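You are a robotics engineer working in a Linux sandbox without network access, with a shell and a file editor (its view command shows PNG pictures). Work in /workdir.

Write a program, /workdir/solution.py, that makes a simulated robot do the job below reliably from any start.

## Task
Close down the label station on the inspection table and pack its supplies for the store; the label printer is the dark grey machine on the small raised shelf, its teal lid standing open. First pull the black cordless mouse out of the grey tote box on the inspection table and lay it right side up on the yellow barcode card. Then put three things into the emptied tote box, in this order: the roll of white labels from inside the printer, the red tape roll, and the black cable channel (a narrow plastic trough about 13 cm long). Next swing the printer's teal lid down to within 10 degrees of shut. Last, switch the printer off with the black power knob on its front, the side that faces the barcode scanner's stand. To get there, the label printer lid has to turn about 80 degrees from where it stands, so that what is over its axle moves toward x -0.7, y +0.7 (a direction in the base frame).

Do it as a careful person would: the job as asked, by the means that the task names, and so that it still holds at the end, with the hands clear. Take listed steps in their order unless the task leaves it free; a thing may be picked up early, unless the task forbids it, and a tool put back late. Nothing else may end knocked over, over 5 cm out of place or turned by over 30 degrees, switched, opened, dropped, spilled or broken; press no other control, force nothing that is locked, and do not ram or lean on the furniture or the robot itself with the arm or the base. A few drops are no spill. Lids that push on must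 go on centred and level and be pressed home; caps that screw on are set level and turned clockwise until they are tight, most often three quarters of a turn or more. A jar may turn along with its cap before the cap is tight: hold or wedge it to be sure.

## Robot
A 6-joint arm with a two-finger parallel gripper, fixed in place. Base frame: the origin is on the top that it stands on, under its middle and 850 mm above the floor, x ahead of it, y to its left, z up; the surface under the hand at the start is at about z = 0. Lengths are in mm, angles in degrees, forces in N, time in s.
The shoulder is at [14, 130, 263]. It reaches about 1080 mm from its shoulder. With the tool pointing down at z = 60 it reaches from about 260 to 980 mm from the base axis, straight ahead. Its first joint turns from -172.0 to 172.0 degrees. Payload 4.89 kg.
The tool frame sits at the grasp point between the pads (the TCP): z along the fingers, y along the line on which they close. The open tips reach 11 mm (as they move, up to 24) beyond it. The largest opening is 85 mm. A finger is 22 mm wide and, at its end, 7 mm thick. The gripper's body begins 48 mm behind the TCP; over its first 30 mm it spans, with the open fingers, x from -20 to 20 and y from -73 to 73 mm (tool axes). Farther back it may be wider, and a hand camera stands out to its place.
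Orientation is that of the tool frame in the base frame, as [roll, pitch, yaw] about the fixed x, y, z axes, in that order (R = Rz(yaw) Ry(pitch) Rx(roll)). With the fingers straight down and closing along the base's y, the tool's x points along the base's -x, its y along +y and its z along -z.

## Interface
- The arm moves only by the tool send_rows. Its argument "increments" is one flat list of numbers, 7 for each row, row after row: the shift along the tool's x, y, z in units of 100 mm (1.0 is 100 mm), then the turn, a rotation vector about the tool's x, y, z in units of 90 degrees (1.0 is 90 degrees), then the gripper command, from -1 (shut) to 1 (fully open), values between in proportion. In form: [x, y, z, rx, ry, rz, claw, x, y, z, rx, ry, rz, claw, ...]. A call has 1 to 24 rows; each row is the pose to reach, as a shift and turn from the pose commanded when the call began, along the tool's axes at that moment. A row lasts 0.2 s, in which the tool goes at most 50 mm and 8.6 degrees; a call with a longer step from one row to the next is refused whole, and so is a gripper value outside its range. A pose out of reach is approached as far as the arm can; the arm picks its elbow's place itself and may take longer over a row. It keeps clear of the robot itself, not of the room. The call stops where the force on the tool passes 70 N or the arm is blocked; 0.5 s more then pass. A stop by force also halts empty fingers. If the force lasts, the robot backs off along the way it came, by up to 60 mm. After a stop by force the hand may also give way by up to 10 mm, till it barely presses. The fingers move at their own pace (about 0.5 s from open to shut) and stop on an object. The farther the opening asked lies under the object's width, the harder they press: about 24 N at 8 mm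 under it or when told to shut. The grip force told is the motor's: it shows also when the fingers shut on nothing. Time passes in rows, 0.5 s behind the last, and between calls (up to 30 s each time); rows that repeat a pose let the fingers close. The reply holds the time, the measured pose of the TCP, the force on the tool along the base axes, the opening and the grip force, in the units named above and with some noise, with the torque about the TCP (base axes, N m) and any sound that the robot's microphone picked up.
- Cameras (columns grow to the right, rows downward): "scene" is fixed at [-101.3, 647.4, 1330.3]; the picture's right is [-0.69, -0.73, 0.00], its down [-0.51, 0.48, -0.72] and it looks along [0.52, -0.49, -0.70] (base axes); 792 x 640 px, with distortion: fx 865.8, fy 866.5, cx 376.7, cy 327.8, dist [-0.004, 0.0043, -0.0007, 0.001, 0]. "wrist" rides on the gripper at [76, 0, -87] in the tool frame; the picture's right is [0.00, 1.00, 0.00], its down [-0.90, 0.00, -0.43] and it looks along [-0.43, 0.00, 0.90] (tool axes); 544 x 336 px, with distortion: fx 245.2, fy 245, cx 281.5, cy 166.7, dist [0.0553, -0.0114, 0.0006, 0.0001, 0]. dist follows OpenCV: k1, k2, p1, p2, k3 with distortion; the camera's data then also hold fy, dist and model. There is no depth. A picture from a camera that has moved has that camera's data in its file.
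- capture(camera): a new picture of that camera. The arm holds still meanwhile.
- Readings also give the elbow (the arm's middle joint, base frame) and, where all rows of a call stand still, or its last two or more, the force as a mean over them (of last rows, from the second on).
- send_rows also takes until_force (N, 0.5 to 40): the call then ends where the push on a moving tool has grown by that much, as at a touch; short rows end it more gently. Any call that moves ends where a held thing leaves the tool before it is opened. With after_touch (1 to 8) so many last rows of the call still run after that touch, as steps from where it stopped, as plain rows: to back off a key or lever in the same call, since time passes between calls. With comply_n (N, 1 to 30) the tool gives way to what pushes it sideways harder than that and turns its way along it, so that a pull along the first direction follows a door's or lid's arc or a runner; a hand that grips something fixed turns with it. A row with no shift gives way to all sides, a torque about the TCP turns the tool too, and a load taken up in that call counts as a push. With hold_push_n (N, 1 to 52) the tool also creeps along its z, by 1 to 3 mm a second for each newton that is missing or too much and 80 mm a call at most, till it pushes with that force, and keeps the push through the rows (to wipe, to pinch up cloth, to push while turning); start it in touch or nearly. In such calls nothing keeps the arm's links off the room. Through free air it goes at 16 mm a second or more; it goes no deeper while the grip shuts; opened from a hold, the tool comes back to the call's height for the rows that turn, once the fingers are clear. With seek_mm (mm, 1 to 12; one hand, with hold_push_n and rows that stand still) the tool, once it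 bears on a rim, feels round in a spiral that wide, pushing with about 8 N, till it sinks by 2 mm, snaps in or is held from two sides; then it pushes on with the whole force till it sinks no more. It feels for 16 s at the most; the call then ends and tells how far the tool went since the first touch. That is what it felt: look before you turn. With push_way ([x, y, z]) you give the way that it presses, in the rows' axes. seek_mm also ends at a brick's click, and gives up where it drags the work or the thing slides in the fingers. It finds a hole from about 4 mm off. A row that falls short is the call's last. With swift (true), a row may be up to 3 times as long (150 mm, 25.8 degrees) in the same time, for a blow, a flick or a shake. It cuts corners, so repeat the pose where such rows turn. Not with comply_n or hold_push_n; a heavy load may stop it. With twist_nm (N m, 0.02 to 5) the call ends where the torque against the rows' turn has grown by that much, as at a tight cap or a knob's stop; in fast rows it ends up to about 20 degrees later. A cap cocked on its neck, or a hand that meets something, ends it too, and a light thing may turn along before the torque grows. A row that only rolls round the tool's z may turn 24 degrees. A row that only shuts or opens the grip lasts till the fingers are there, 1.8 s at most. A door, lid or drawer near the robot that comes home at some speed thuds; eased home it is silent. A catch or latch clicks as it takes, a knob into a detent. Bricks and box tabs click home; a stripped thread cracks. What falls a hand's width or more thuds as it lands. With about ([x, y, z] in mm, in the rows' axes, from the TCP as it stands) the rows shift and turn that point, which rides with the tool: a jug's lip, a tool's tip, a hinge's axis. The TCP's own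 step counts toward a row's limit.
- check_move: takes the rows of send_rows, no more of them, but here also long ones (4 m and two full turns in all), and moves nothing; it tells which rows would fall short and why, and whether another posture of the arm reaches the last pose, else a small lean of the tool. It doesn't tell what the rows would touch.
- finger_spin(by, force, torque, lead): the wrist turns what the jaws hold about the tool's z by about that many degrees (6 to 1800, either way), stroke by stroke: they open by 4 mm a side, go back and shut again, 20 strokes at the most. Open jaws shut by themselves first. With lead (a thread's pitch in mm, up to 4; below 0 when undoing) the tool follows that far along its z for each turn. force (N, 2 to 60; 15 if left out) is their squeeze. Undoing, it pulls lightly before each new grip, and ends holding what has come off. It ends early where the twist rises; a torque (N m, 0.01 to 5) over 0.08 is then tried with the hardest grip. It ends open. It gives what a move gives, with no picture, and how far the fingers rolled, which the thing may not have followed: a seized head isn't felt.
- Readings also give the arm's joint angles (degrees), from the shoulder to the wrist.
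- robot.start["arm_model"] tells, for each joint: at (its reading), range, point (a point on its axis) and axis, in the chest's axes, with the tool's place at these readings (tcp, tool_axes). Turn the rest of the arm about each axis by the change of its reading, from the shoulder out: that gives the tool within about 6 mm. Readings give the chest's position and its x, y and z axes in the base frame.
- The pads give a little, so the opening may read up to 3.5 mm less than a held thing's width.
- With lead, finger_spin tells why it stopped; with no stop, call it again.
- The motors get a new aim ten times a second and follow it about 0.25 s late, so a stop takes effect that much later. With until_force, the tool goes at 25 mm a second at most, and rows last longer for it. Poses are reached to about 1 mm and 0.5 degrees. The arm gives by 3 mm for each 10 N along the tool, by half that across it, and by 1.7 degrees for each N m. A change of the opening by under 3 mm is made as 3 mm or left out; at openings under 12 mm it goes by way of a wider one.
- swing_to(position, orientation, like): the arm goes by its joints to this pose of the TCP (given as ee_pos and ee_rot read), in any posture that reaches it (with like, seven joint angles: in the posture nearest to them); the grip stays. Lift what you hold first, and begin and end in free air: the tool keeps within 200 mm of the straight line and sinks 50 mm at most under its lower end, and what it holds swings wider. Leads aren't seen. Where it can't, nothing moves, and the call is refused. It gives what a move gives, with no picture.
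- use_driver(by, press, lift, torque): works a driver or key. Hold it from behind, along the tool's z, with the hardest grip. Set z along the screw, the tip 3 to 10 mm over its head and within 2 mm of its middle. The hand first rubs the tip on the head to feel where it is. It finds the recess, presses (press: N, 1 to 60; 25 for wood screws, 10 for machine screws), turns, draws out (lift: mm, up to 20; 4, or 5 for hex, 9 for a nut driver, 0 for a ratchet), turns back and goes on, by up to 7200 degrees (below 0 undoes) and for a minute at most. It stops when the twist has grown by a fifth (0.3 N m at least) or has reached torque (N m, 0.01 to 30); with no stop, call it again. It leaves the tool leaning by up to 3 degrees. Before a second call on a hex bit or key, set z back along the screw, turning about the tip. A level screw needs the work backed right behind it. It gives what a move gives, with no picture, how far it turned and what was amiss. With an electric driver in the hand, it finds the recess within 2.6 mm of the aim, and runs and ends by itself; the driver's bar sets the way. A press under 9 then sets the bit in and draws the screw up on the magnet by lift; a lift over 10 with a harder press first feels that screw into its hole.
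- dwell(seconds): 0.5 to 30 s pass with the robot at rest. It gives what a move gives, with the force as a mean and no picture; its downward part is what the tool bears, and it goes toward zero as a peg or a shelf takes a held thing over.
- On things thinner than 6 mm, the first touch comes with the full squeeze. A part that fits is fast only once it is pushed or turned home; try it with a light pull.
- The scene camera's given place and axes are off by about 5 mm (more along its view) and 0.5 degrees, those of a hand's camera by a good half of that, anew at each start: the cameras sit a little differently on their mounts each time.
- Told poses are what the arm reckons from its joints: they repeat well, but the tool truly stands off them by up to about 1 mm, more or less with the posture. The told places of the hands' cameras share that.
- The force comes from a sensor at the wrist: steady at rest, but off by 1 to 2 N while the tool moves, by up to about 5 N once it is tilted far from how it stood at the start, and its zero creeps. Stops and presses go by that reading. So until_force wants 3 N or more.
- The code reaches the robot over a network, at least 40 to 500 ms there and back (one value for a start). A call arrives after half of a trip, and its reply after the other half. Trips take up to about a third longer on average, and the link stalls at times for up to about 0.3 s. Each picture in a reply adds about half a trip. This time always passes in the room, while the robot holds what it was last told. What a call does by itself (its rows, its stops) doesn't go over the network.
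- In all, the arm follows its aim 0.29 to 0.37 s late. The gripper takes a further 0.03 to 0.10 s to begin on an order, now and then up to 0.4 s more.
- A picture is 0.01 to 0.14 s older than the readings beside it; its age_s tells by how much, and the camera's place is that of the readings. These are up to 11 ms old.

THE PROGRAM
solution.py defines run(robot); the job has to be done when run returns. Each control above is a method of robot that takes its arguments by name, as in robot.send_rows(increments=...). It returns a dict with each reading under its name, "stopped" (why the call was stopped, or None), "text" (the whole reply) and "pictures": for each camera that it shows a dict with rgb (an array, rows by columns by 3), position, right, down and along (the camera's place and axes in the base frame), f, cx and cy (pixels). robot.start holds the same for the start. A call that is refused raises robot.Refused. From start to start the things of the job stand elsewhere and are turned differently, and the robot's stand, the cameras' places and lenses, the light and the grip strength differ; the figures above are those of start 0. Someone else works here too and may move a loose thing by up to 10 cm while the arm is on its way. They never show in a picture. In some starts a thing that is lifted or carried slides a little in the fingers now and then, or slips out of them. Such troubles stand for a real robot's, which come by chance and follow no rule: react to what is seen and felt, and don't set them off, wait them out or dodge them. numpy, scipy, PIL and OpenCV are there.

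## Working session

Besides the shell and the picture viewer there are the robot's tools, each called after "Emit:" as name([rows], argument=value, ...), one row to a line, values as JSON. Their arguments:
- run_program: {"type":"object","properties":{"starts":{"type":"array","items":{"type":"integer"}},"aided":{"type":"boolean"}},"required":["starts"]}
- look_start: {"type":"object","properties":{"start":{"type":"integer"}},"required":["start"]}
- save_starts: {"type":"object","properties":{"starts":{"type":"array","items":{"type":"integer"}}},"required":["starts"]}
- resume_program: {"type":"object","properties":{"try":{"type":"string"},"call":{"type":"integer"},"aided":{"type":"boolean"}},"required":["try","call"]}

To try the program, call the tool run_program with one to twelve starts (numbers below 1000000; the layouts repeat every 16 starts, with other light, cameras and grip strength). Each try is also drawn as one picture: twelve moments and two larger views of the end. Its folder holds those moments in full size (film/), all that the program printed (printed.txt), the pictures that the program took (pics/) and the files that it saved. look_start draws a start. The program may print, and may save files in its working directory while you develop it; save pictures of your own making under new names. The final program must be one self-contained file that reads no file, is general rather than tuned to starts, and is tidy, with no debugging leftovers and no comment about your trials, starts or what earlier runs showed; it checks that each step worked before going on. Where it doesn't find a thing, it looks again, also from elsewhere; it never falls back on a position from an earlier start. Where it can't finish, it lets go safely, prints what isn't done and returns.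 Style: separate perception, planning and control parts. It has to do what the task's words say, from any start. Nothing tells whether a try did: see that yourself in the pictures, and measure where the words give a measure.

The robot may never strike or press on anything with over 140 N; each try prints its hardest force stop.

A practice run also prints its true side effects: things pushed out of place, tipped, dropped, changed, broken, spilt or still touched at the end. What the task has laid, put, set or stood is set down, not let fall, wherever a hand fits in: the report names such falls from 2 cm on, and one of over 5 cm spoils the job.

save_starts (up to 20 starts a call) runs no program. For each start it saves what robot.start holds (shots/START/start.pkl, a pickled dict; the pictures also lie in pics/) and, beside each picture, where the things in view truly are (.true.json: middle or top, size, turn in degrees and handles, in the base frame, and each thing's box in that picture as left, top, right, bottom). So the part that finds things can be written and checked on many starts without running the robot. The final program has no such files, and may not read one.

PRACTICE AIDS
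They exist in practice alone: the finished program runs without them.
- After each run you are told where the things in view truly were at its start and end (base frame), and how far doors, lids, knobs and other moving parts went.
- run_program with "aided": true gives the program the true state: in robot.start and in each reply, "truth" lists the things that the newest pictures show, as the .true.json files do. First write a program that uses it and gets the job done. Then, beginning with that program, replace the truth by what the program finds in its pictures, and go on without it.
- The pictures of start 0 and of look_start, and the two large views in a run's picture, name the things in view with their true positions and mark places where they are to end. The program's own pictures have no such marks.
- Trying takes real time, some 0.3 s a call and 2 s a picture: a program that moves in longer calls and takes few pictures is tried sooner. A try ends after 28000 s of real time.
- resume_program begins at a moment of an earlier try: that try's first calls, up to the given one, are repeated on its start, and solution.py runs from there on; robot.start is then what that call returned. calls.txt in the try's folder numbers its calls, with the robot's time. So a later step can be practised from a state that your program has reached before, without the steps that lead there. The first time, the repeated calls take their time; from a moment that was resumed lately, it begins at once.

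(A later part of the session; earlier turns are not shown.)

```bash
cd /workdir; cat parts/a_geom.py parts/b_see.py
```

```text
from collections import namedtuple
from itertools import islice, product

import cv2
import numpy as np
from scipy import ndimage, spatial
from scipy.spatial.transform import Rotation

# ======================================================================================
# Geometry (lengths in mm, angles in degrees, poses as 4 x 4 matrices in the base frame)
# ======================================================================================

EX, EY, EZ = np.eye(3)


def unit(v):
    v = np.asarray(v, float)
    return v / np.linalg.norm(v, axis=-1, keepdims=True)


def turn(axis, degrees):
    return Rotation.from_rotvec(unit(axis) * np.radians(degrees)).as_matrix()


def pose(position, rotation=np.eye(3)):
    t = np.eye(4)
    t[:3, :3], t[:3, 3] = rotation, position
    return t


def upright(position, yaw):
    return pose(position, turn(EZ, yaw))


def yaw_of(t):
    return np.degrees(np.arctan2(t[1, 0], t[0, 0]))


def place(t, points):
    return np.asarray(points, float) @ t[:3, :3].T + t[:3, 3]


def inverse(t):
    return pose(-t[:3, :3].T @ t[:3, 3], t[:3, :3].T)


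def shifted(t, offset):
    return pose(t[:3, 3] + offset, t[:3, :3])


def backed(t, distance):
    """The tool pose drawn back along its own fingers."""
    return shifted(t, -distance * t[:3, 2])


def swung(point, axis, degrees):
    """The motion that turns things about a line."""
    r = turn(axis, degrees)
    return pose(point - r @ point, r)


def tool_pose(position, pointing, closing):
    z = unit(pointing)
    y = unit(closing - z * np.dot(closing, z))
    return pose(position, np.column_stack([np.cross(y, z), y, z]))


def separation(a, b):
    """Distance and angle between two poses."""
    cosine = (np.trace(a[:3, :3].T @ b[:3, :3]) - 1) / 2
    return np.linalg.norm(a[:3, 3] - b[:3, 3]), np.degrees(np.arccos(np.clip(cosine, -1, 1)))


def partway(a, b, share):
    vector = Rotation.from_matrix(a[:3, :3].T @ b[:3, :3]).as_rotvec()
    return pose(a[:3, 3] + share * (b[:3, 3] - a[:3, 3]), a[:3, :3] @ Rotation.from_rotvec(share * vector).as_matrix())


def line(a, b, step=20.0, step_turn=5.0):
    """Poses on the straight way from a (left out) to b."""
    distance, angle = separation(a, b)
    n = max(1, int(np.ceil(max(distance / step, angle / step_turn))))
    return [partway(a, b, k / n) for k in range(1, n + 1)]


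def polyline(poses, step=20.0, step_turn=5.0):
    return [t for a, b in zip(poses, poses[1:]) for t in line(a, b, step, step_turn)]


def wrap(angle, period=360.0):
    return (angle + period / 2) % period - period / 2


# ======================================================================================
# Perception: pictures, edge models, and fitting the one to the other
# ======================================================================================

class Camera:
    """A lens at a place: where points fall in its picture, and which of them the robot or a block hides."""

    COARSE = 4

    def __init__(self, data, where, robot_balls):
        self.pose = where
        self.focal, self.centre = np.array([data["f"], data.get("fy", data["f"])]), np.array([data["cx"], data["cy"]])
        self.dist = np.array(data.get("dist", np.zeros(5)), float)
        self.size = np.array(data["rgb"].shape[1::-1])
        columns, rows = np.meshgrid(*[np.arange(0, n + self.COARSE, self.COARSE) for n in self.size])
        self.grid = self.rays(np.stack([columns, rows], axis=-1))
        self.depth = self.robot_depth = self._ball_depth(robot_balls)

    @staticmethod
    def told_pose(data):
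        axes = np.column_stack([data["right"], data["down"], data["along"]])
        return pose(data["position"], Rotation.from_matrix(axes).as_matrix())

    @property
    def eye(self):
        return self.pose[:3, 3]

    def rays(self, pixels):
        flat = ((np.asarray(pixels, float) - self.centre) / self.focal).reshape(-1, 1, 2)
        flat = cv2.undistortPoints(flat, np.eye(3), self.dist)[:, 0]
        return unit(np.c_[flat, np.ones(len(flat))] @ self.pose[:3, :3].T).reshape(np.shape(pixels)[:-1] + (3,))

    def project(self, points):
        local = (points - self.eye) @ self.pose[:3, :3]
        x, y = (np.clip(local[..., k] / np.maximum(local[..., 2], 1e-3), -1.8, 1.8) for k in (0, 1))
        k1, k2, p1, p2, k3 = self.dist
        r2 = x * x + y * y
        gain = 1 + r2 * (k1 + r2 * (k2 + r2 * k3))
        bent = [x * gain + 2 * p1 * x * y + p2 * (r2 + 2 * x * x), y * gain + 2 * p2 * x * y + p1 * (r2 + 2 * y * y)]
        return np.stack(bent, axis=-1) * self.focal + self.centre

    def shows(self, points):
        pixels = self.project(points)
        inside = np.all((pixels > 3) & (pixels < self.size - 4), axis=-1)
        cells = np.rint(np.clip(pixels, 0, self.size - 1) / self.COARSE).astype(int)
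        return inside & (np.linalg.norm(points - self.eye, axis=-1) < self.depth[cells[..., 1], cells[..., 0]] + 8)

    def screened(self, blocks):
        """From now on, whatever lies behind these blocks counts as hidden."""
        self.depth = np.minimum(self.robot_depth, distance_to_blocks(self.eye, self.grid, blocks))
        return self

    def _ball_depth(self, balls):
        depth = np.full(self.grid.shape[:2], np.inf)
        for centre, radius in zip(balls[:, :3] - self.eye, balls[:, 3] + 2):
            if np.linalg.norm(centre) > radius + 15:
                along = self.grid @ centre
                met = (along > 0) & (centre @ centre - along ** 2 < radius ** 2)
                depth[met] = np.minimum(depth[met], along[met] - radius)
        return depth


class Picture(Camera):
    """A camera with the colour maps of its picture, balanced on the white table."""

    def __init__(self, data, where, robot_balls):
        super().__init__(data, where, robot_balls)
        rgb = cv2.GaussianBlur(data["rgb"].astype(np.float32), (0, 0), 0.7)
        level = rgb.mean(axis=2)
        r, g, b = np.moveaxis(rgb / np.median(rgb[level >= np.percentile(level, 80)], axis=0), 2, 0)
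        self.maps = {"light": np.minimum((r + g + b) / 3, 1.3),
                     "red": np.clip(1.8 * (r - np.maximum(g, b)) / (r + 0.15), 0, 1),
                     "yellow": np.clip(1.8 * (np.minimum(r, g) - b) / (g + 0.2), 0, 1),
                     "teal": np.clip(4.0 * (np.minimum(g, b) - r) / (g + 0.05), 0, 1)}

    def sample(self, colour, points):
        pixels = self.project(points)
        return ndimage.map_coordinates(self.maps[colour], [pixels[..., 1], pixels[..., 0]], order=1, mode="nearest")


def distance_to_blocks(origin, rays, blocks):
    """How far rays from one point run until they meet a block."""
    least = np.full(rays.shape[:-1], np.inf)
    for frame, half, rounding in blocks:
        start, way = place(inverse(frame), origin), rays @ frame[:3, :3] + 1e-9
        a, b = (-half - rounding - start) / way, (half + rounding - start) / way
        near, far = np.minimum(a, b).max(axis=-1), np.maximum(a, b).min(axis=-1)
        least = np.where((near < far) & (near > 0), np.minimum(least, near), least)
    return least


def rectangle(length, width, chamfer=0.0):
    x, y, c = length / 2, width / 2, chamfer
    corners = [(x, c - y), (x, y - c), (x - c, y), (c - x, y), (-x, y - c), (-x, c - y), (c - x, -y), (x - c, -y)]
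    return np.array(corners if chamfer else corners[::2], float)


def circle(radius, corners=16):
    angles = 2 * np.pi * np.arange(corners) / corners
    return radius * np.column_stack([np.cos(angles), np.sin(angles)])


class Edges:
    """Points on the edges of a model, each with the normals of the two faces that meet there.

    A point of a mark is seen while its first face is; any other only where it lies on the silhouette.
    Its sign is 1 where the inside is higher in the colour map than the outside, and -1 where it is lower.
    """

    def __init__(self, rows):
        self.rows = np.array(rows, float).reshape(-1, 11)
        self.point, self.first, self.second = self.rows[:, 0:3], self.rows[:, 3:6], self.rows[:, 6:9]
        self.is_mark, self.sign = self.rows[:, 9] > 0, self.rows[:, 10]

    def __add__(self, other):
        return Edges(np.vstack([self.rows, other.rows]))

    def moved(self, t):
        turned = [normal @ t[:3, :3].T for normal in (self.first, self.second)]
        return Edges(np.column_stack([place(t, self.point), *turned, self.rows[:, 9:]]))

    def thinned(self, count):
        return Edges(self.rows[np.unique(np.linspace(0, len(self.rows) - 1, count).astype(int))])

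    @staticmethod
    def _round(corners, step):
        for a, b in zip(corners, np.roll(corners, -1, axis=0)):
            n = max(1, round(np.linalg.norm(b - a) / step))
            for s in (np.arange(n) + 0.5) / n:
                yield a + s * (b - a), np.cross(unit([*(b - a), 0]), EZ)

    @classmethod
    def mark(cls, corners, height, sign, step=5.0):
        """The border of a level patch."""
        return cls([[*p, height, *EZ, *out, 1, sign] for p, out in cls._round(corners, step)])

    @classmethod
    def collars(cls, corners, low, high, sign, step=6.0):
        """The two borders of a band round an upright prism."""
        return cls([[*p, z, *out, *face, 1, sign]
                    for z, face in ((low, -EZ), (high, EZ)) for p, out in cls._round(corners, step)])

    @classmethod
    def rims(cls, corners, low, high, sign, step=6.0):
        """The edges round the two ends of an upright prism."""
        return cls([[*p, z, *face, *out, 0, sign]
                    for z, face in ((low, -EZ), (high, EZ)) for p, out in cls._round(corners, step)])

    @classmethod
    def flanks(cls, corners, low, high, sign, step=6.0):
        """The upright edges of a prism."""
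        sides = np.array([out for _, out in cls._round(corners, np.inf)])
        return cls([[*p, z, *a, *b, 0, sign] for z in np.arange(low + step, high - step / 2, step)
                    for p, a, b in zip(corners, np.roll(sides, 1, axis=0), sides)])

    @classmethod
    def prism(cls, *shape):
        return cls.rims(*shape) + cls.flanks(*shape)

    def tapered(self, slope):
        """The same box with its walls drawn in toward its foot."""
        rows = self.rows.copy()
        rows[:, :2] -= slope * (self.point[:, 2].max() - self.point[:, 2:]) * (self.first + self.second)[:, :2]
        rows[:, [5, 8]] -= slope * (rows[:, [5, 8]] == 0)
        return Edges(rows)

    def seen_from(self, eye, poses):
        """For each pose: the points, the way across each edge to its higher side, and which points are edges."""
        rotations = poses[:, :3, :3].transpose(0, 2, 1)
        points = self.point @ rotations + poses[:, None, :3, 3]
        view = unit((eye - poses[:, None, :3, 3]) @ poses[:, :3, :3] - self.point)
        a, b = np.sum(view * self.first, axis=-1), np.sum(view * self.second, axis=-1)
        outward = unit((a[..., None] * self.second - b[..., None] * self.first) * np.sign(a)[..., None] + 1e-9)
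        return points, -self.sign[:, None] * outward @ rotations, np.where(self.is_mark, a > 0.2, a * b < 0)


def step_strength(colour, high, low):
    return np.clip((high - low) / (high + (0.08 if colour == "light" else 0.3)) / 0.45, -1, 1)


def all_round(values, across, counted):
    """A mean over the edge points in which the side of the model that agrees least weighs half."""
    sides = (unit(across[..., :2] + 1e-9) @ circle(1, 8).T > 0.8) & counted[..., None]
    counts = sides.sum(axis=-2)
    means = np.sum(values[..., None] * sides, axis=-2) / np.maximum(counts, 1)
    mean = np.sum(values * counted, axis=-1) / np.maximum(counted.sum(axis=-1), 1)
    return (mean + np.minimum(np.where(counts >= 2, means, 1).min(axis=-1), mean)) / 2


def contrast(picture, edges, colour, poses, reach):
    """For each pose: how well the picture shows the model's edges, from 0 to 1, with a leeway of reach."""
    scores = []
    for batch in np.array_split(poses, 1 + len(poses) // 1000):
        points, across, active = edges.seen_from(picture.eye, batch)
        shown = active & picture.shows(points)
        strength = np.zeros(shown.shape)
        sides = (picture.sample(colour, points[shown] + s * across[shown]) for s in (reach, -reach))
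        strength[shown] = step_strength(colour, *sides)
        share = shown.sum(axis=1) / np.maximum(active.sum(axis=1), 1)
        scores.append(all_round(strength, across, shown) * np.minimum(share / 0.8, 1))
    return np.concatenate(scores)


Matches = namedtuple("Matches", "point across offset strength pixel share")


def match_edges(picture, edges, colour, where, reach):
    """Looks across each visible edge of a model, up to reach mm, for the step in the picture that belongs to it."""
    points, across, active = (v[0] for v in edges.seen_from(picture.eye, where[None]))
    shown = active & picture.shows(points)
    points, across = points[shown], across[shown]
    pixel = np.linalg.norm(points - picture.eye, axis=1) / picture.focal[0]
    spacing = np.maximum(pixel / 2, reach / 16)
    offsets = np.arange(-24, 25) * spacing[:, None]
    profile = picture.sample(colour, points[:, None] + offsets[..., None] * across[:, None])
    slope = np.gradient(profile, axis=1)
    limit = np.maximum(reach, 2.5 * pixel)[:, None]
    k = 4 + np.argmax((slope * np.maximum(1 - (offsets / limit) ** 2 / 2, 0) * (np.abs(offsets) <= limit))[:, 4:-4], axis=1)
    n = np.arange(len(k))
    before, peak, after = slope[n, k - 1], slope[n, k], slope[n, k + 1]
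    between = np.clip((after - before) / np.maximum(2 * (2 * peak - before - after), 1e-6), -0.5, 0.5)
    strength = np.maximum(step_strength(colour, profile[n, k + 4], profile[n, k - 4]), 0)
    return Matches(points, across, offsets[n, k] + between * spacing, strength, pixel, shown.sum() / max(active.sum(), 1))


def support(matches):
    """How far the picture bears out a model's visible edges, from 0 to 1."""
    if len(matches.point) < 8:
        return 0.0
    leeway = 1.3 + 1.2 * matches.pixel + 0.008 * np.linalg.norm(np.ptp(matches.point, axis=0))
    good = np.minimum(2.5 * matches.strength, 1) * (np.abs(matches.offset) < leeway)
    return float(all_round(good, matches.across, np.ones(len(good), bool)))


def adjust(pictures, models, poses, reaches=(10, 6, 3, 2), mount_spread=None):
    """Slides and turns models (edges, colour) until they lie on their edges in all the pictures.

    With mount_spread (mm, degrees), the camera's place on its mount is fitted too, and the pictures are
    corrected by it. Returns the poses and that correction.
    """
    poses, mount = list(poses), np.eye(4)
    count = 3 * len(models)
    spread = np.r_[np.tile([300, 300, 2], len(models)), [1e-6] * 6]
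    if mount_spread:
        spread[count:] = np.repeat([mount_spread[0], np.radians(mount_spread[1])], 3)
    total = np.zeros(count + 6)
    for reach in reaches:
        slopes, offsets, weights, pixels = [], [], [], []
        for k, (edges, colour) in enumerate(models):
            for picture in pictures:
                m = match_edges(picture, edges, colour, poses[k], reach)
                slope = np.zeros((len(m.point), count + 6))
                slope[:, 3 * k:3 * k + 3] = np.c_[m.across[:, :2], np.cross(m.point - poses[k][:3, 3], m.across)[:, 2]]
                slope[:, count:] = -np.c_[m.across @ picture.pose[:3, :3],
                                          np.cross(m.point - picture.eye, m.across) @ picture.pose[:3, :3]]
                for collected, values in zip((slopes, offsets, weights, pixels), (slope, m.offset, m.strength, m.pixel)):
                    collected.append(values)
        slopes, offsets, weights, pixels = (np.concatenate(v) for v in (slopes, offsets, weights, pixels))
        step = np.zeros(count + 6)
        for _ in range(6):
            w = weights / pixels ** 2 / (1 + ((offsets - slopes @ step) / np.maximum(pixels, reach / 4)) ** 2)
            step = np.linalg.solve((slopes.T * w) @ slopes + np.diag(spread ** -2.0),
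                                   (slopes.T * w) @ offsets - total / spread ** 2)
        total += step
        for k, (x, y, angle) in enumerate(step[:count].reshape(-1, 3)):
            poses[k] = shifted(swung(poses[k][:3, 3], EZ, np.degrees(angle)) @ poses[k], (x, y, 0))
        if mount_spread:
            change = pose(step[count:count + 3], Rotation.from_rotvec(step[count + 3:]).as_matrix())
            mount = mount @ change
            for picture in pictures:
                picture.pose = picture.pose @ change
    return poses, mount
```

```bash
cd /workdir; cat parts/b_z*.py
```

```text
# How a thing looks in one way of resting, with the origin under its middle and x along its length: its edges, the
# colour map they show in, the band of that map which fills a square of side core over it, and its symmetry.
Look = namedtuple("Look", "edges colour band core fill height period sure solid", defaults=(0.75, True))
Sighting = namedtuple("Sighting", "pose look quality share")

ON_SIDE = pose((0, 0, 0), np.column_stack([EX, EZ, -EY]))
FRONT = pose((0, 0, 0), np.column_stack([-EY, EZ, -EX]))

TOTE_OPEN = Look(Edges.prism(rectangle(300, 200), 0, 97.5, -1, 14).tapered(0.077) + Edges.mark(rectangle(276.4, 176.6), 100, -1, 14),
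                 "light", (0.08, 0.8), 190, 0.55, 100, 180, 0.5, False)
CARD_FLAT = Look(Edges.mark(rectangle(99.6, 64.6), 1, 1), "yellow", (0.4, 2), 60, 0.25, 1, 180, 0.65, False)
MOUSE_FLAT = Look(Edges.prism(rectangle(109.2, 59.2, 9), 6, 18, -1), "light", (-1, 0.42), 48, 0.8, 34, 180)
TAPE_FLAT = Look(Edges.prism(circle(33.7), 1, 19, 1) + Edges.mark(circle(20.7), 19, -1), "red", (0.4, 2), 66, 0.35, 19, 0, 0.75, False)
CHANNEL_FLAT = Look(Edges.prism(rectangle(129, 25.3), 2, 16, -1), "light", (-1, 0.35), 18, 0.7, 24, 180)
ROLL_LYING = Look(Edges.prism(circle(38), -27, 27, 1).moved(shifted(ON_SIDE, 38.5 * EZ)), "light", (0.5, 2), 40, 0.8, 77, 180, 0.6)
ROLL_IN_SHADE = ROLL_LYING._replace(band=(0.22, 2), sure=0.3)

# The printer's frame lies on the table under the roll's cradle, x from its front to its back.
PANEL = (Edges.mark(rectangle(47.7, 47.8) + (70, 244), 150.1, 1) + Edges.mark(rectangle(91, 24.8) + (-30.2, 330.3), 153.2, 1)
         + Edges.prism(circle(17.9, 12) + (-50.2, 255.2), 150, 154.4, 1, 10)).moved(FRONT)
HOOD = Edges.prism(rectangle(156, 276) + (78, 0), -108, 0, 1, 12)
LAMP, KNOB, HINGE = np.array([-154, 50, 255]), np.array([-163, -70, 240]), np.array([78, 0, 395])
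CRADLE = pose((0, 0, 285.5))
KNOB_ON, KNOB_OFF, LID_OPEN = 45, -45, 85


def lid_frame(angle):
    """In the printer's frame: x along the lid from its hinge, z out of its top."""
    return pose(HINGE, turn(EY, angle) @ turn(EZ, 180))


def knob_pointer(angle):
    return turn(EX, angle) @ EZ


def best_apart(poses, scores, count, apart):
    """The best poses that lie some way from each other."""
    chosen = []
    for k in np.argsort(-scores)[:400]:
        if len(chosen) < count and all(np.linalg.norm(poses[k, :3, 3] - t[:3, 3]) > apart for t in chosen):
            chosen.append(poses[k])
    return chosen


def in_band(look, values):
    return (values > look.band[0]) & (values < look.band[1])


def sighting(picture, look, guess, reaches=(10, 6, 3, 2)):
    (fitted,), _ = adjust([picture], [(look.edges, look.colour)], [guess], reaches)
    matches = match_edges(picture, look.edges, look.colour, fitted, 4 if look.core < 100 else 6)
    quality = support(matches)
    if quality and look.solid:
        inward = look.edges.sign[0] * (2 + 1.5 * matches.pixel[:, None]) * matches.across
        quality *= np.mean(in_band(look, picture.sample(look.colour, matches.point + inward)))
    return Sighting(fitted, look, quality, matches.share)


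def is_sure(s, picture, least_share):
    return s.quality >= s.look.sure and s.share > least_share and np.linalg.norm(s.pose[:3, 3] - picture.eye) < 560


def search(picture, look, middle, half, guesses=()):
    """Sightings of a thing that rests within a level rectangle, the likeliest first."""
    step = 6.0 if look.core < 100 else 9.0
    xs, ys = np.meshgrid(*[np.arange(-h, h + 1, step) for h in half])
    spots = place(middle, np.stack([xs, ys, 0 * xs], axis=-1))
    probes = spots + 0.6 * look.height * EZ
    shown, value = picture.shows(probes), picture.sample(look.colour, probes)
    filled, seen = (ndimage.uniform_filter(mask.astype(float), round(look.core / step), mode="constant")
                    for mask in (shown & in_band(look, value), shown))
    seeds = spots[filled > look.fill * np.maximum(seen, 0.3)]
    if len(seeds):
        yaws = yaw_of(middle) + np.arange(0, max(look.period, 1), 10 if look.core < 100 else 5)
        poses = np.repeat([upright((0, 0, 0), yaw) for yaw in yaws], len(seeds), axis=0)
        poses[:, :3, 3] = np.tile(seeds, (len(yaws), 1))
        guesses = [*guesses, *best_apart(poses, contrast(picture, look.edges.thinned(80), look.colour, poses, 1.1 * step), 5, 20)]
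    found = [sighting(picture, look, t) for t in guesses]
    return sorted(found, key=lambda s: -s.quality * min(1, s.share / 0.7))


def find_printer(picture):
    """The pose of the printer's frame, from its lit lamp and the marks round it, and how sure that is."""
    glow = (picture.maps["red"] > 0.12) & (picture.maps["light"] > 0.55)
    labels, count = ndimage.label(ndimage.binary_opening(glow, iterations=2))
    poses = []
    for row, column in ndimage.center_of_mass(glow, labels, range(1, count + 1)):
        ray = picture.rays([column, row])
        if ray[2] < -0.1:
            lamp = picture.eye + ray * (LAMP[2] - picture.eye[2]) / ray[2]
            poses += [upright(lamp, yaw) @ pose(-LAMP) for yaw in np.degrees(np.arctan2(ray[1], ray[0])) + range(-66, 67, 3)]
    if not poses:
        return None, 0.0
    poses = np.array(poses)
    guess = poses[np.argmax(contrast(picture, PANEL, "light", poses, 7))]
    (fitted,), _ = adjust([picture], [(PANEL, "light")], [guess])
    return fitted, contrast(picture, PANEL, "light", fitted[None], 6)[0]


def find_roll_in_printer(picture, printer):
    """The pose of the label roll on the printer's deck, or None."""
    for s in search(picture, ROLL_IN_SHADE, printer @ CRADLE, (60, 102)):
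        if is_sure(s, picture, 0.6) and place(inverse(printer), s.pose[:3, 3])[0] < 64:
            return s.pose
    return None


def find_lid_angle(picture, printer):
    """How far the lid stands open, and how sure that is."""
    angles = np.arange(-2, 100)
    scores = contrast(picture, HOOD, "teal", np.array([printer @ lid_frame(a) for a in angles]), 5)
    return angles[np.argmax(ndimage.uniform_filter1d(scores, 3))], scores.max()


def find_knob_angle(picture, printer):
    """Where the white dot on the knob points, and how sure that is."""
    angles = np.arange(KNOB_OFF - 15, KNOB_ON + 16, 3)
    dots = np.array([KNOB + 7.5 * knob_pointer(a) - 14 * EX for a in angles])
    rings = dots[:, None] + place(FRONT, np.c_[circle(4, 8), np.zeros(8)])
    dot, ring = (picture.sample("light", place(printer, points)) for points in (dots, rings))
    scores = dot - np.sort(ring, axis=1)[:, -2]
    return angles[np.argmax(scores)], scores.max()


def lamp_is_lit(picture, printer):
    """None where the lamp isn't in view."""
    points = place(printer, LAMP + place(FRONT, np.c_[circle(8, 8), np.zeros(8)]))
    return bool(np.median(picture.sample("light", points)) > 0.55) if picture.shows(points).all() else None


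def stray_yellow(picture, card, step=2.0):
    """The area round a card's supposed place, but outside it, that is as yellow as the card."""
    xs, ys = np.meshgrid(*[np.arange(-130, 131, step)] * 2)
    points = place(card, np.stack([xs, ys, 0 * xs], axis=-1))
    yellow = picture.shows(points) & in_band(CARD_FLAT, picture.sample("yellow", points))
    return np.sum(yellow & ((np.abs(xs) > 58) | (np.abs(ys) > 40))) * step ** 2


def find_clutter(picture, middle, half=150, step=3.0):
    """Points of the table round middle that dark or red things lie on."""
    xs, ys = np.meshgrid(*[np.arange(c - half, c + half, step) for c in middle[:2]])
    points = np.stack([xs, ys, np.full_like(xs, 8)], axis=-1)
    taken = picture.shows(points) & ((picture.sample("light", points) < 0.42) | (picture.sample("red", points) > 0.6))
    return points[::2, ::2][ndimage.binary_opening(taken, np.ones((3, 3)))[::2, ::2]]
```

```bash
cd /workdir; cat parts/c_kin.py parts/e_arm.py
```

```text
# ======================================================================================
# Planning: the arm's kinematics and shape, the room, and free paths
# ======================================================================================

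class Kinematics:
    """Closed-form model of the six-joint arm, measured from the robot's own description."""

    def __init__(self, start):
        model = start["arm_model"]
        joints = [0, 1, 3, 4, 5, 6]
        chest = np.array(start["chest position"])
        points = np.array(model["point"])[joints] + chest
        self.limits = np.array(model["range"])[joints] + [4, -4]
        self.limits[2, 0], self.limits[4] = 14, (18, 157)
        self.origin = points[0]
        self.upper_side = np.linalg.norm(points[1] - points[0])
        side = (points[1] - points[0]) / self.upper_side
        self.fore_side, self.wrist_side = (points[[2, 4]] - points[0]) @ side
        flat = points - np.outer((points - points[0]) @ side, side)
        self.upper, self.fore = np.linalg.norm(np.diff(flat[1:4], axis=0), axis=1)
        along, tcp = -np.array(model["axis"][5]), np.array(model["tcp"]) + chest
        self.offset = (tcp - points[4]) @ along
        self.hand = np.linalg.norm(tcp - points[4] - self.offset * along)

    def links(self, q):
        """For rows of joint angles: side axis, elbow, wrist, wrist axis, tool rotation and TCP."""
        q = np.radians(np.atleast_2d(q)).T[..., None]
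        out = np.cos(q[0]) * EX + np.sin(q[0]) * EY
        side = np.cross(EZ, out)
        elbow = self.origin + self.upper * (np.sin(q[1]) * out + np.cos(q[1]) * EZ)
        wrist = elbow + self.fore * (np.sin(q[1] + q[2]) * out + np.cos(q[1] + q[2]) * EZ)
        pitch = q[1] + q[2] - q[3]
        axis = np.cos(pitch) * out - np.sin(pitch) * EZ
        z = -np.sin(q[4]) * (np.sin(pitch) * out + np.cos(pitch) * EZ) + np.cos(q[4]) * side
        x = -np.cos(q[5]) * axis - np.sin(q[5]) * np.cross(z, axis)
        tcp = wrist + self.wrist_side * side + self.offset * axis + self.hand * z
        return side, elbow, wrist, axis, np.stack([x, np.cross(z, x), z], axis=-1), tcp

    def forward(self, q):
        *_, rotations, tcps = self.links(q)
        return [pose(p, r) for p, r in zip(tcps, rotations)]

    def solve(self, poses):
        """Joint angles for poses; a row of NaN where one is out of reach or the wrist is near its dead point."""
        t = np.asarray(poses).reshape(-1, 4, 4)
        x, z = t[:, :3, 0], t[:, :3, 2]
        centre = t[:, :3, 3] - self.hand * z - self.origin
        with np.errstate(invalid="ignore", divide="ignore"):
            q1 = np.arctan2(centre[:, 1], centre[:, 0]) - np.arcsin(self.wrist_side / np.hypot(*centre[:, :2].T))
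            out = np.outer(np.cos(q1), EX) + np.outer(np.sin(q1), EY)
            q5 = np.arccos(np.sum(z * np.cross(EZ, out), axis=1))
            pitch = np.arctan2(-np.sum(z * out, axis=1), -z[:, 2])
            axis = np.cos(pitch)[:, None] * out - np.outer(np.sin(pitch), EZ)
            q6 = np.arctan2(-np.sum(x * np.cross(z, axis), axis=1), -np.sum(x * axis, axis=1))
            wrist = centre - self.offset * axis
            r, h = np.sum(wrist * out, axis=1), wrist[:, 2]
            q3 = np.arccos((r * r + h * h - self.upper ** 2 - self.fore ** 2) / (2 * self.upper * self.fore))
            q2 = np.arctan2(r, h) - np.arctan2(self.fore * np.sin(q3), self.upper + self.fore * np.cos(q3))
        q = np.degrees(np.column_stack([q1, q2, q3, q2 + q3 - pitch, q5, q6]))
        q[~self.allowed(q)] = np.nan
        return q

    def allowed(self, q):
        return np.all((q >= self.limits[:, 0]) & (q <= self.limits[:, 1]), axis=1)

    def arm_balls(self, q):
        """Centres (postures x balls x 3) and radii of balls that cover the arm's links."""
        side, elbow, wrist, axis, rotation, tcp = self.links(q)
        balls = [(self.origin + s * (elbow - self.origin) + self.upper_side * side, 52)
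                 for s in np.linspace(0.15, 0.9, 7)]
        balls += [(elbow + s * side, 68) for s in (10, 70, 130, 160)]
        balls += [(elbow + s * (wrist - elbow) + self.fore_side * side, 62) for s in np.linspace(0.15, 0.9, 8)]
        balls += [(wrist + s * side, radius) for s, radius in ((-20, 44), (5, 66), (30, 44), (60, 44), (90, 44))]
        balls += [(wrist + self.wrist_side * side + s * axis, 45) for s in (-22, 5, 35, 65)]
        balls += [(tcp - s * rotation[:, :, 2], 43) for s in (268, 245, 220, 195, 172)]
        return np.stack([b[0] for b in balls], axis=1), np.array([b[1] for b in balls], float)


def tip_reach(gap):
    """How far the finger tips stand beyond the TCP at an opening."""
    return 11 + 13 * np.sqrt(max(0.0, 1 - gap / 85))


def body_balls(gap):
    """Balls (x, y, z, radius in the tool frame) that cover the gripper and its camera, up to the fingers."""
    balls = [(0, 0, -150, 41), (0, 0, -128, 41), (0, 0, -108, 40), (0, 0, -78, 27), (55, 0, -113, 11), (83, 0, -97, 21)]
    balls += [(-46, y, z, 13) for y in (-10, 10) for z in (-112, -97, -83)]
    half, tip = gap / 2, tip_reach(gap)
    for s in (-1, 1):
        balls += [(0, s * (half + 18), tip - 46, 15), (0, s * (0.5 * half + 8), -56, 21)]
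        for x in (-5, 5):
            balls += [(x, s * (0.7 * half + 34), tip - 66, 13), (x, s * (0.35 * half + 49), -76, 14)]
    return np.array(balls, float)


def finger_balls(gap):
    half, tip = gap / 2, tip_reach(gap)
    return np.array([(x, s * (half + 3.5), tip - 4, 4.5) for s in (-1, 1) for x in (-7, 0, 7)]
                    + [(x, s * (half + 7), tip - back, 7.5) for s in (-1, 1) for x in (-4, 4) for back in (13, 23, 33)])


def moved_balls(t, balls):
    return np.c_[place(t, balls[:, :3]), balls[:, 3]]


def block(frame, low, high, rounding=0.0):
    """An obstacle: the pose of a box's middle, its half sizes and the radius of its edges."""
    low, high = np.array(low, float), np.array(high, float)
    return frame @ pose((low + high) / 2), (high - low) / 2 - rounding, rounding


def block_distance(points, obstacle):
    frame, half, rounding = obstacle
    d = np.abs((points - frame[:3, 3]) @ frame[:3, :3]) - half
    return np.linalg.norm(np.maximum(d, 0), axis=-1) + np.minimum(d.max(axis=-1), 0) - rounding


ROBOT_MAST = block(np.eye(4), (-150, -215, 0), (-25, -105, 960))
ROBOT_STAND = block(np.eye(4), (-160, -212, 0), (155, 137, 105))
ROBOT_TRUNK = block(np.eye(4), (-15, -75, 0), (135, 75, 335))


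class Planner:
    """Finds postures and paths that keep the arm, the hand and its load clear of a list of blocks."""

    TRAVEL_CLEARANCE, TRAVEL_FLOOR = 22.0, 60.0
    NO_POSTURE = -1000.0

    def __init__(self, kinematics, blocks, gap, load=np.zeros((0, 4)), landing_floor=20.0):
        self.kin, self.blocks, self.landing_floor = kinematics, blocks, landing_floor
        self.tips = np.vstack([finger_balls(gap), load])
        self.hand = np.vstack([body_balls(gap), self.tips])

    def clearance(self, q, landing=False):
        """For rows of joint angles: the least distance to anything. Fingers that are landing may near the table."""
        q = np.atleast_2d(q)
        valid = self.kin.allowed(q)
        result = np.full(len(q), self.NO_POSTURE)
        if not valid.any():
            return result
        *_, rotation, tcp = self.kin.links(q[valid])
        arm, arm_radii = self.kin.arm_balls(q[valid])
        centres = np.concatenate([arm, tcp[:, None] + self.hand[:, :3] @ rotation.transpose(0, 2, 1)], axis=1)
        radii = np.r_[arm_radii, self.hand[:, 3]]
        heights = centres[..., 2] - radii
        least = (heights[:, :-len(self.tips)] - self.landing_floor if landing else heights - self.TRAVEL_FLOOR).min(axis=1)
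        for obstacle, first in [(b, 0) for b in self.blocks] + [(ROBOT_MAST, 0), (ROBOT_STAND, 7), (ROBOT_TRUNK, 17)]:
            least = np.minimum(least, (block_distance(centres[:, first:], obstacle) - radii[first:]).min(axis=1))
        for links, first, allowance in ((slice(0, 7), 19, 0), (slice(11, 19), 36, 25)):
            apart = np.linalg.norm(centres[:, links, None] - centres[:, None, first:], axis=3)
            least = np.minimum(least, (apart - radii[links, None] - radii[first:]).min(axis=(1, 2)) + allowance)
        result[valid] = least
        return result

    def path_clearance(self, poses, landing=False):
        """The least clearance along consecutive tool poses."""
        q = self.kin.solve(poses)
        if np.isnan(q).any() or (len(q) > 1 and np.abs(np.diff(q, axis=0)).max() > 45):
            return self.NO_POSTURE
        return self.clearance(q, landing).min()

    @staticmethod
    def between(a, b, step=1.5):
        n = int(np.abs((b - a) * [1, 1, 0.8, 0.5, 0.5, 0.3]).max() / step) + 2
        return np.linspace(a, b, n)

    def route(self, start, goal):
        """Joint angles along a free way from start to goal, or None."""
        ends = np.array([start, goal])
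        slack = np.minimum(self.clearance(ends) - 1, self.TRAVEL_CLEARANCE)
        if slack[1] < -5:
            return None

        def free(a, b):
            q = self.between(a, b)
            away = np.abs((q[:, None] - ends) * [1, 1, 0.8, 0.5, 0.5, 0.3]).max(axis=2)
            needed = np.minimum(slack + 1.5 * np.maximum(away - 3, 0), self.TRAVEL_CLEARANCE).min(axis=1)
            return np.all(self.clearance(q) >= needed)

        corners = self._corners(start, goal, free)
        if corners is None:
            return None
        return np.concatenate([self.between(a, b, 0.5)[1:] for a, b in zip(corners, corners[1:])])

    def _corners(self, start, goal, free):
        if free(start, goal):
            return [start, goal]
        a, b = self.kin.forward([start, goal])
        for back, rise in ((0, 60), (60, 30), (0, 130), (120, 60), (0, 220)):
            qa, qb = self.kin.solve([shifted(backed(t, back), rise * EZ) for t in (a, b)])
            for way in ([start, qa, goal], [start, qb, goal], [start, qa, qb, goal]):
                if not np.isnan(way).any() and all(free(p, q) for p, q in zip(way, way[1:])):
                    return way
        way = self._search(start, goal, free)
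        if way is not None:
            for _ in range(3):
                way = self._shortened([q for p, r in zip(way, way[1:]) for q in (p, (p + r) / 2)] + [goal], free)
        return way

    def _search(self, start, goal, free):
        """Two random trees grow toward each other in joint space."""
        random = np.random.default_rng(0)
        trees = [([start], [-1]), ([goal], [-1])]
        spread = np.array([30, 35, 35, 45, 35, 45])
        low = np.maximum(np.minimum(start, goal) - spread, self.kin.limits[:, 0])
        high = np.minimum(np.maximum(start, goal) + spread, self.kin.limits[:, 1])

        def extend(tree, target, stride):
            nearest = int(np.argmin(np.linalg.norm(np.array(tree[0]) - target, axis=1)))
            step = target - tree[0][nearest]
            new = tree[0][nearest] + step * min(1, stride / max(np.linalg.norm(step), 1e-6))
            if not free(tree[0][nearest], new):
                return False
            tree[0].append(new)
            tree[1].append(nearest)
            return True

        def branch(tree):
            nodes, k = [], len(tree[0]) - 1
            while k >= 0:
                nodes.append(tree[0][k])
                k = tree[1][k]
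            return nodes

        for k in range(2500):
            this, other = trees[k % 2], trees[1 - k % 2]
            if extend(this, random.uniform(low, high), random.uniform(8, 35)):
                if extend(other, this[0][-1], np.inf):
                    return branch(trees[0])[::-1] + branch(trees[1])[1:]
        return None

    @staticmethod
    def _shortened(way, free):
        short, k = [way[0]], 0
        while k < len(way) - 1:
            k = next((j for j in range(len(way) - 1, k + 1, -1) if free(way[k], way[j])), k + 1)
            short.append(way[k])
        return short


def joint_distance(q, reference):
    return np.nan_to_num(np.abs(q - reference) @ [1, 1, 1, 0.5, 0.5, 0.4])


# ======================================================================================
# Control: rows, travel, the fingers and the cameras
# ======================================================================================

class Failure(Exception):
    """A step can't be finished."""


class NoRoom(Failure):
    """A thing can't be taken where it is believed to be."""


class Slipped(Exception):
    """The held thing has left the fingers."""


class Arm:
    """Sends tool poses to the robot, takes its pictures and keeps its last reading."""

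    ROWS_PER_CALL = 24
    LONGEST_ROW = (45.0, 8.0)

    def __init__(self, robot):
        self.robot, self.reading = robot, robot.start
        self.kin = Kinematics(robot.start)
        self.opening = float(min(self.gap, 85))
        self.lens = robot.start["pictures"]["wrist"]
        self.told_mount = inverse(self.tool) @ Camera.told_pose(self.lens)
        self.mount_error = np.eye(4)

    @property
    def tool(self):
        return pose(self.reading["ee_pos"], Rotation.from_euler("xyz", self.reading["ee_rot"], degrees=True).as_matrix())

    @property
    def joints(self):
        return np.delete(self.reading["joint angles"], 2)

    @property
    def gap(self):
        return self.reading["finger_gap"]

    def _send(self, poses, **guards):
        here, rows = inverse(self.tool), []
        for step in (here @ t for t in poses):
            twist = Rotation.from_matrix(step[:3, :3]).as_rotvec(degrees=True)
            rows += [*step[:3, 3] / 100, *twist / 90, self.opening / 42.5 - 1]
        self.reading = self.robot.send_rows(increments=[float(value) for value in rows], **guards)
        return not self.reading["stopped"]

    def follow(self, poses, step=25.0, step_turn=5.0, **guards):
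        """Moves through the poses in rows of at most step and step_turn; False if the robot stopped on the way."""
        rows = polyline([self.tool, *poses], step, step_turn) + [poses[-1]]
        while rows:
            rows = line(self.tool, rows[0], *self.LONGEST_ROW) + rows[1:]
            if not self._send(rows[:self.ROWS_PER_CALL], **guards):
                return False
            rows = rows[self.ROWS_PER_CALL:]
        return True

    def follow_joints(self, route, pace):
        """Moves along closely spaced joint angles, at a share of the longest rows."""
        step, step_turn = pace * np.array(self.LONGEST_ROW)
        poses, kept = self.kin.forward(route), [self.tool]
        for this, following in zip(poses, poses[1:]):
            distance, angle = separation(kept[-1], following)
            if distance > step or angle > step_turn:
                kept.append(this)
        return self.follow(kept[1:] + [poses[-1]] * 2, *self.LONGEST_ROW)

    def set_opening(self, opening):
        if opening != self.opening:
            self.opening = float(opening)
            self._send([self.tool] * 3)

    def hand_camera(self):
        """The hand's camera in the tool's frame."""
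        return Camera(self.lens, self.told_mount @ self.mount_error, self._hand_balls())

    def picture(self, camera, data=None):
        data = data or self.robot.capture(camera=camera)["pictures"][camera]
        balls = moved_balls(self.tool, self._hand_balls())
        if camera == "wrist":
            return Picture(data, Camera.told_pose(data) @ self.mount_error, balls)
        centres, radii = self.kin.arm_balls(self.joints)
        return Picture(data, Camera.told_pose(data), np.vstack([balls, np.c_[centres[0], radii]]))

    def _hand_balls(self):
        return np.vstack([body_balls(self.gap), finger_balls(self.gap)])
```

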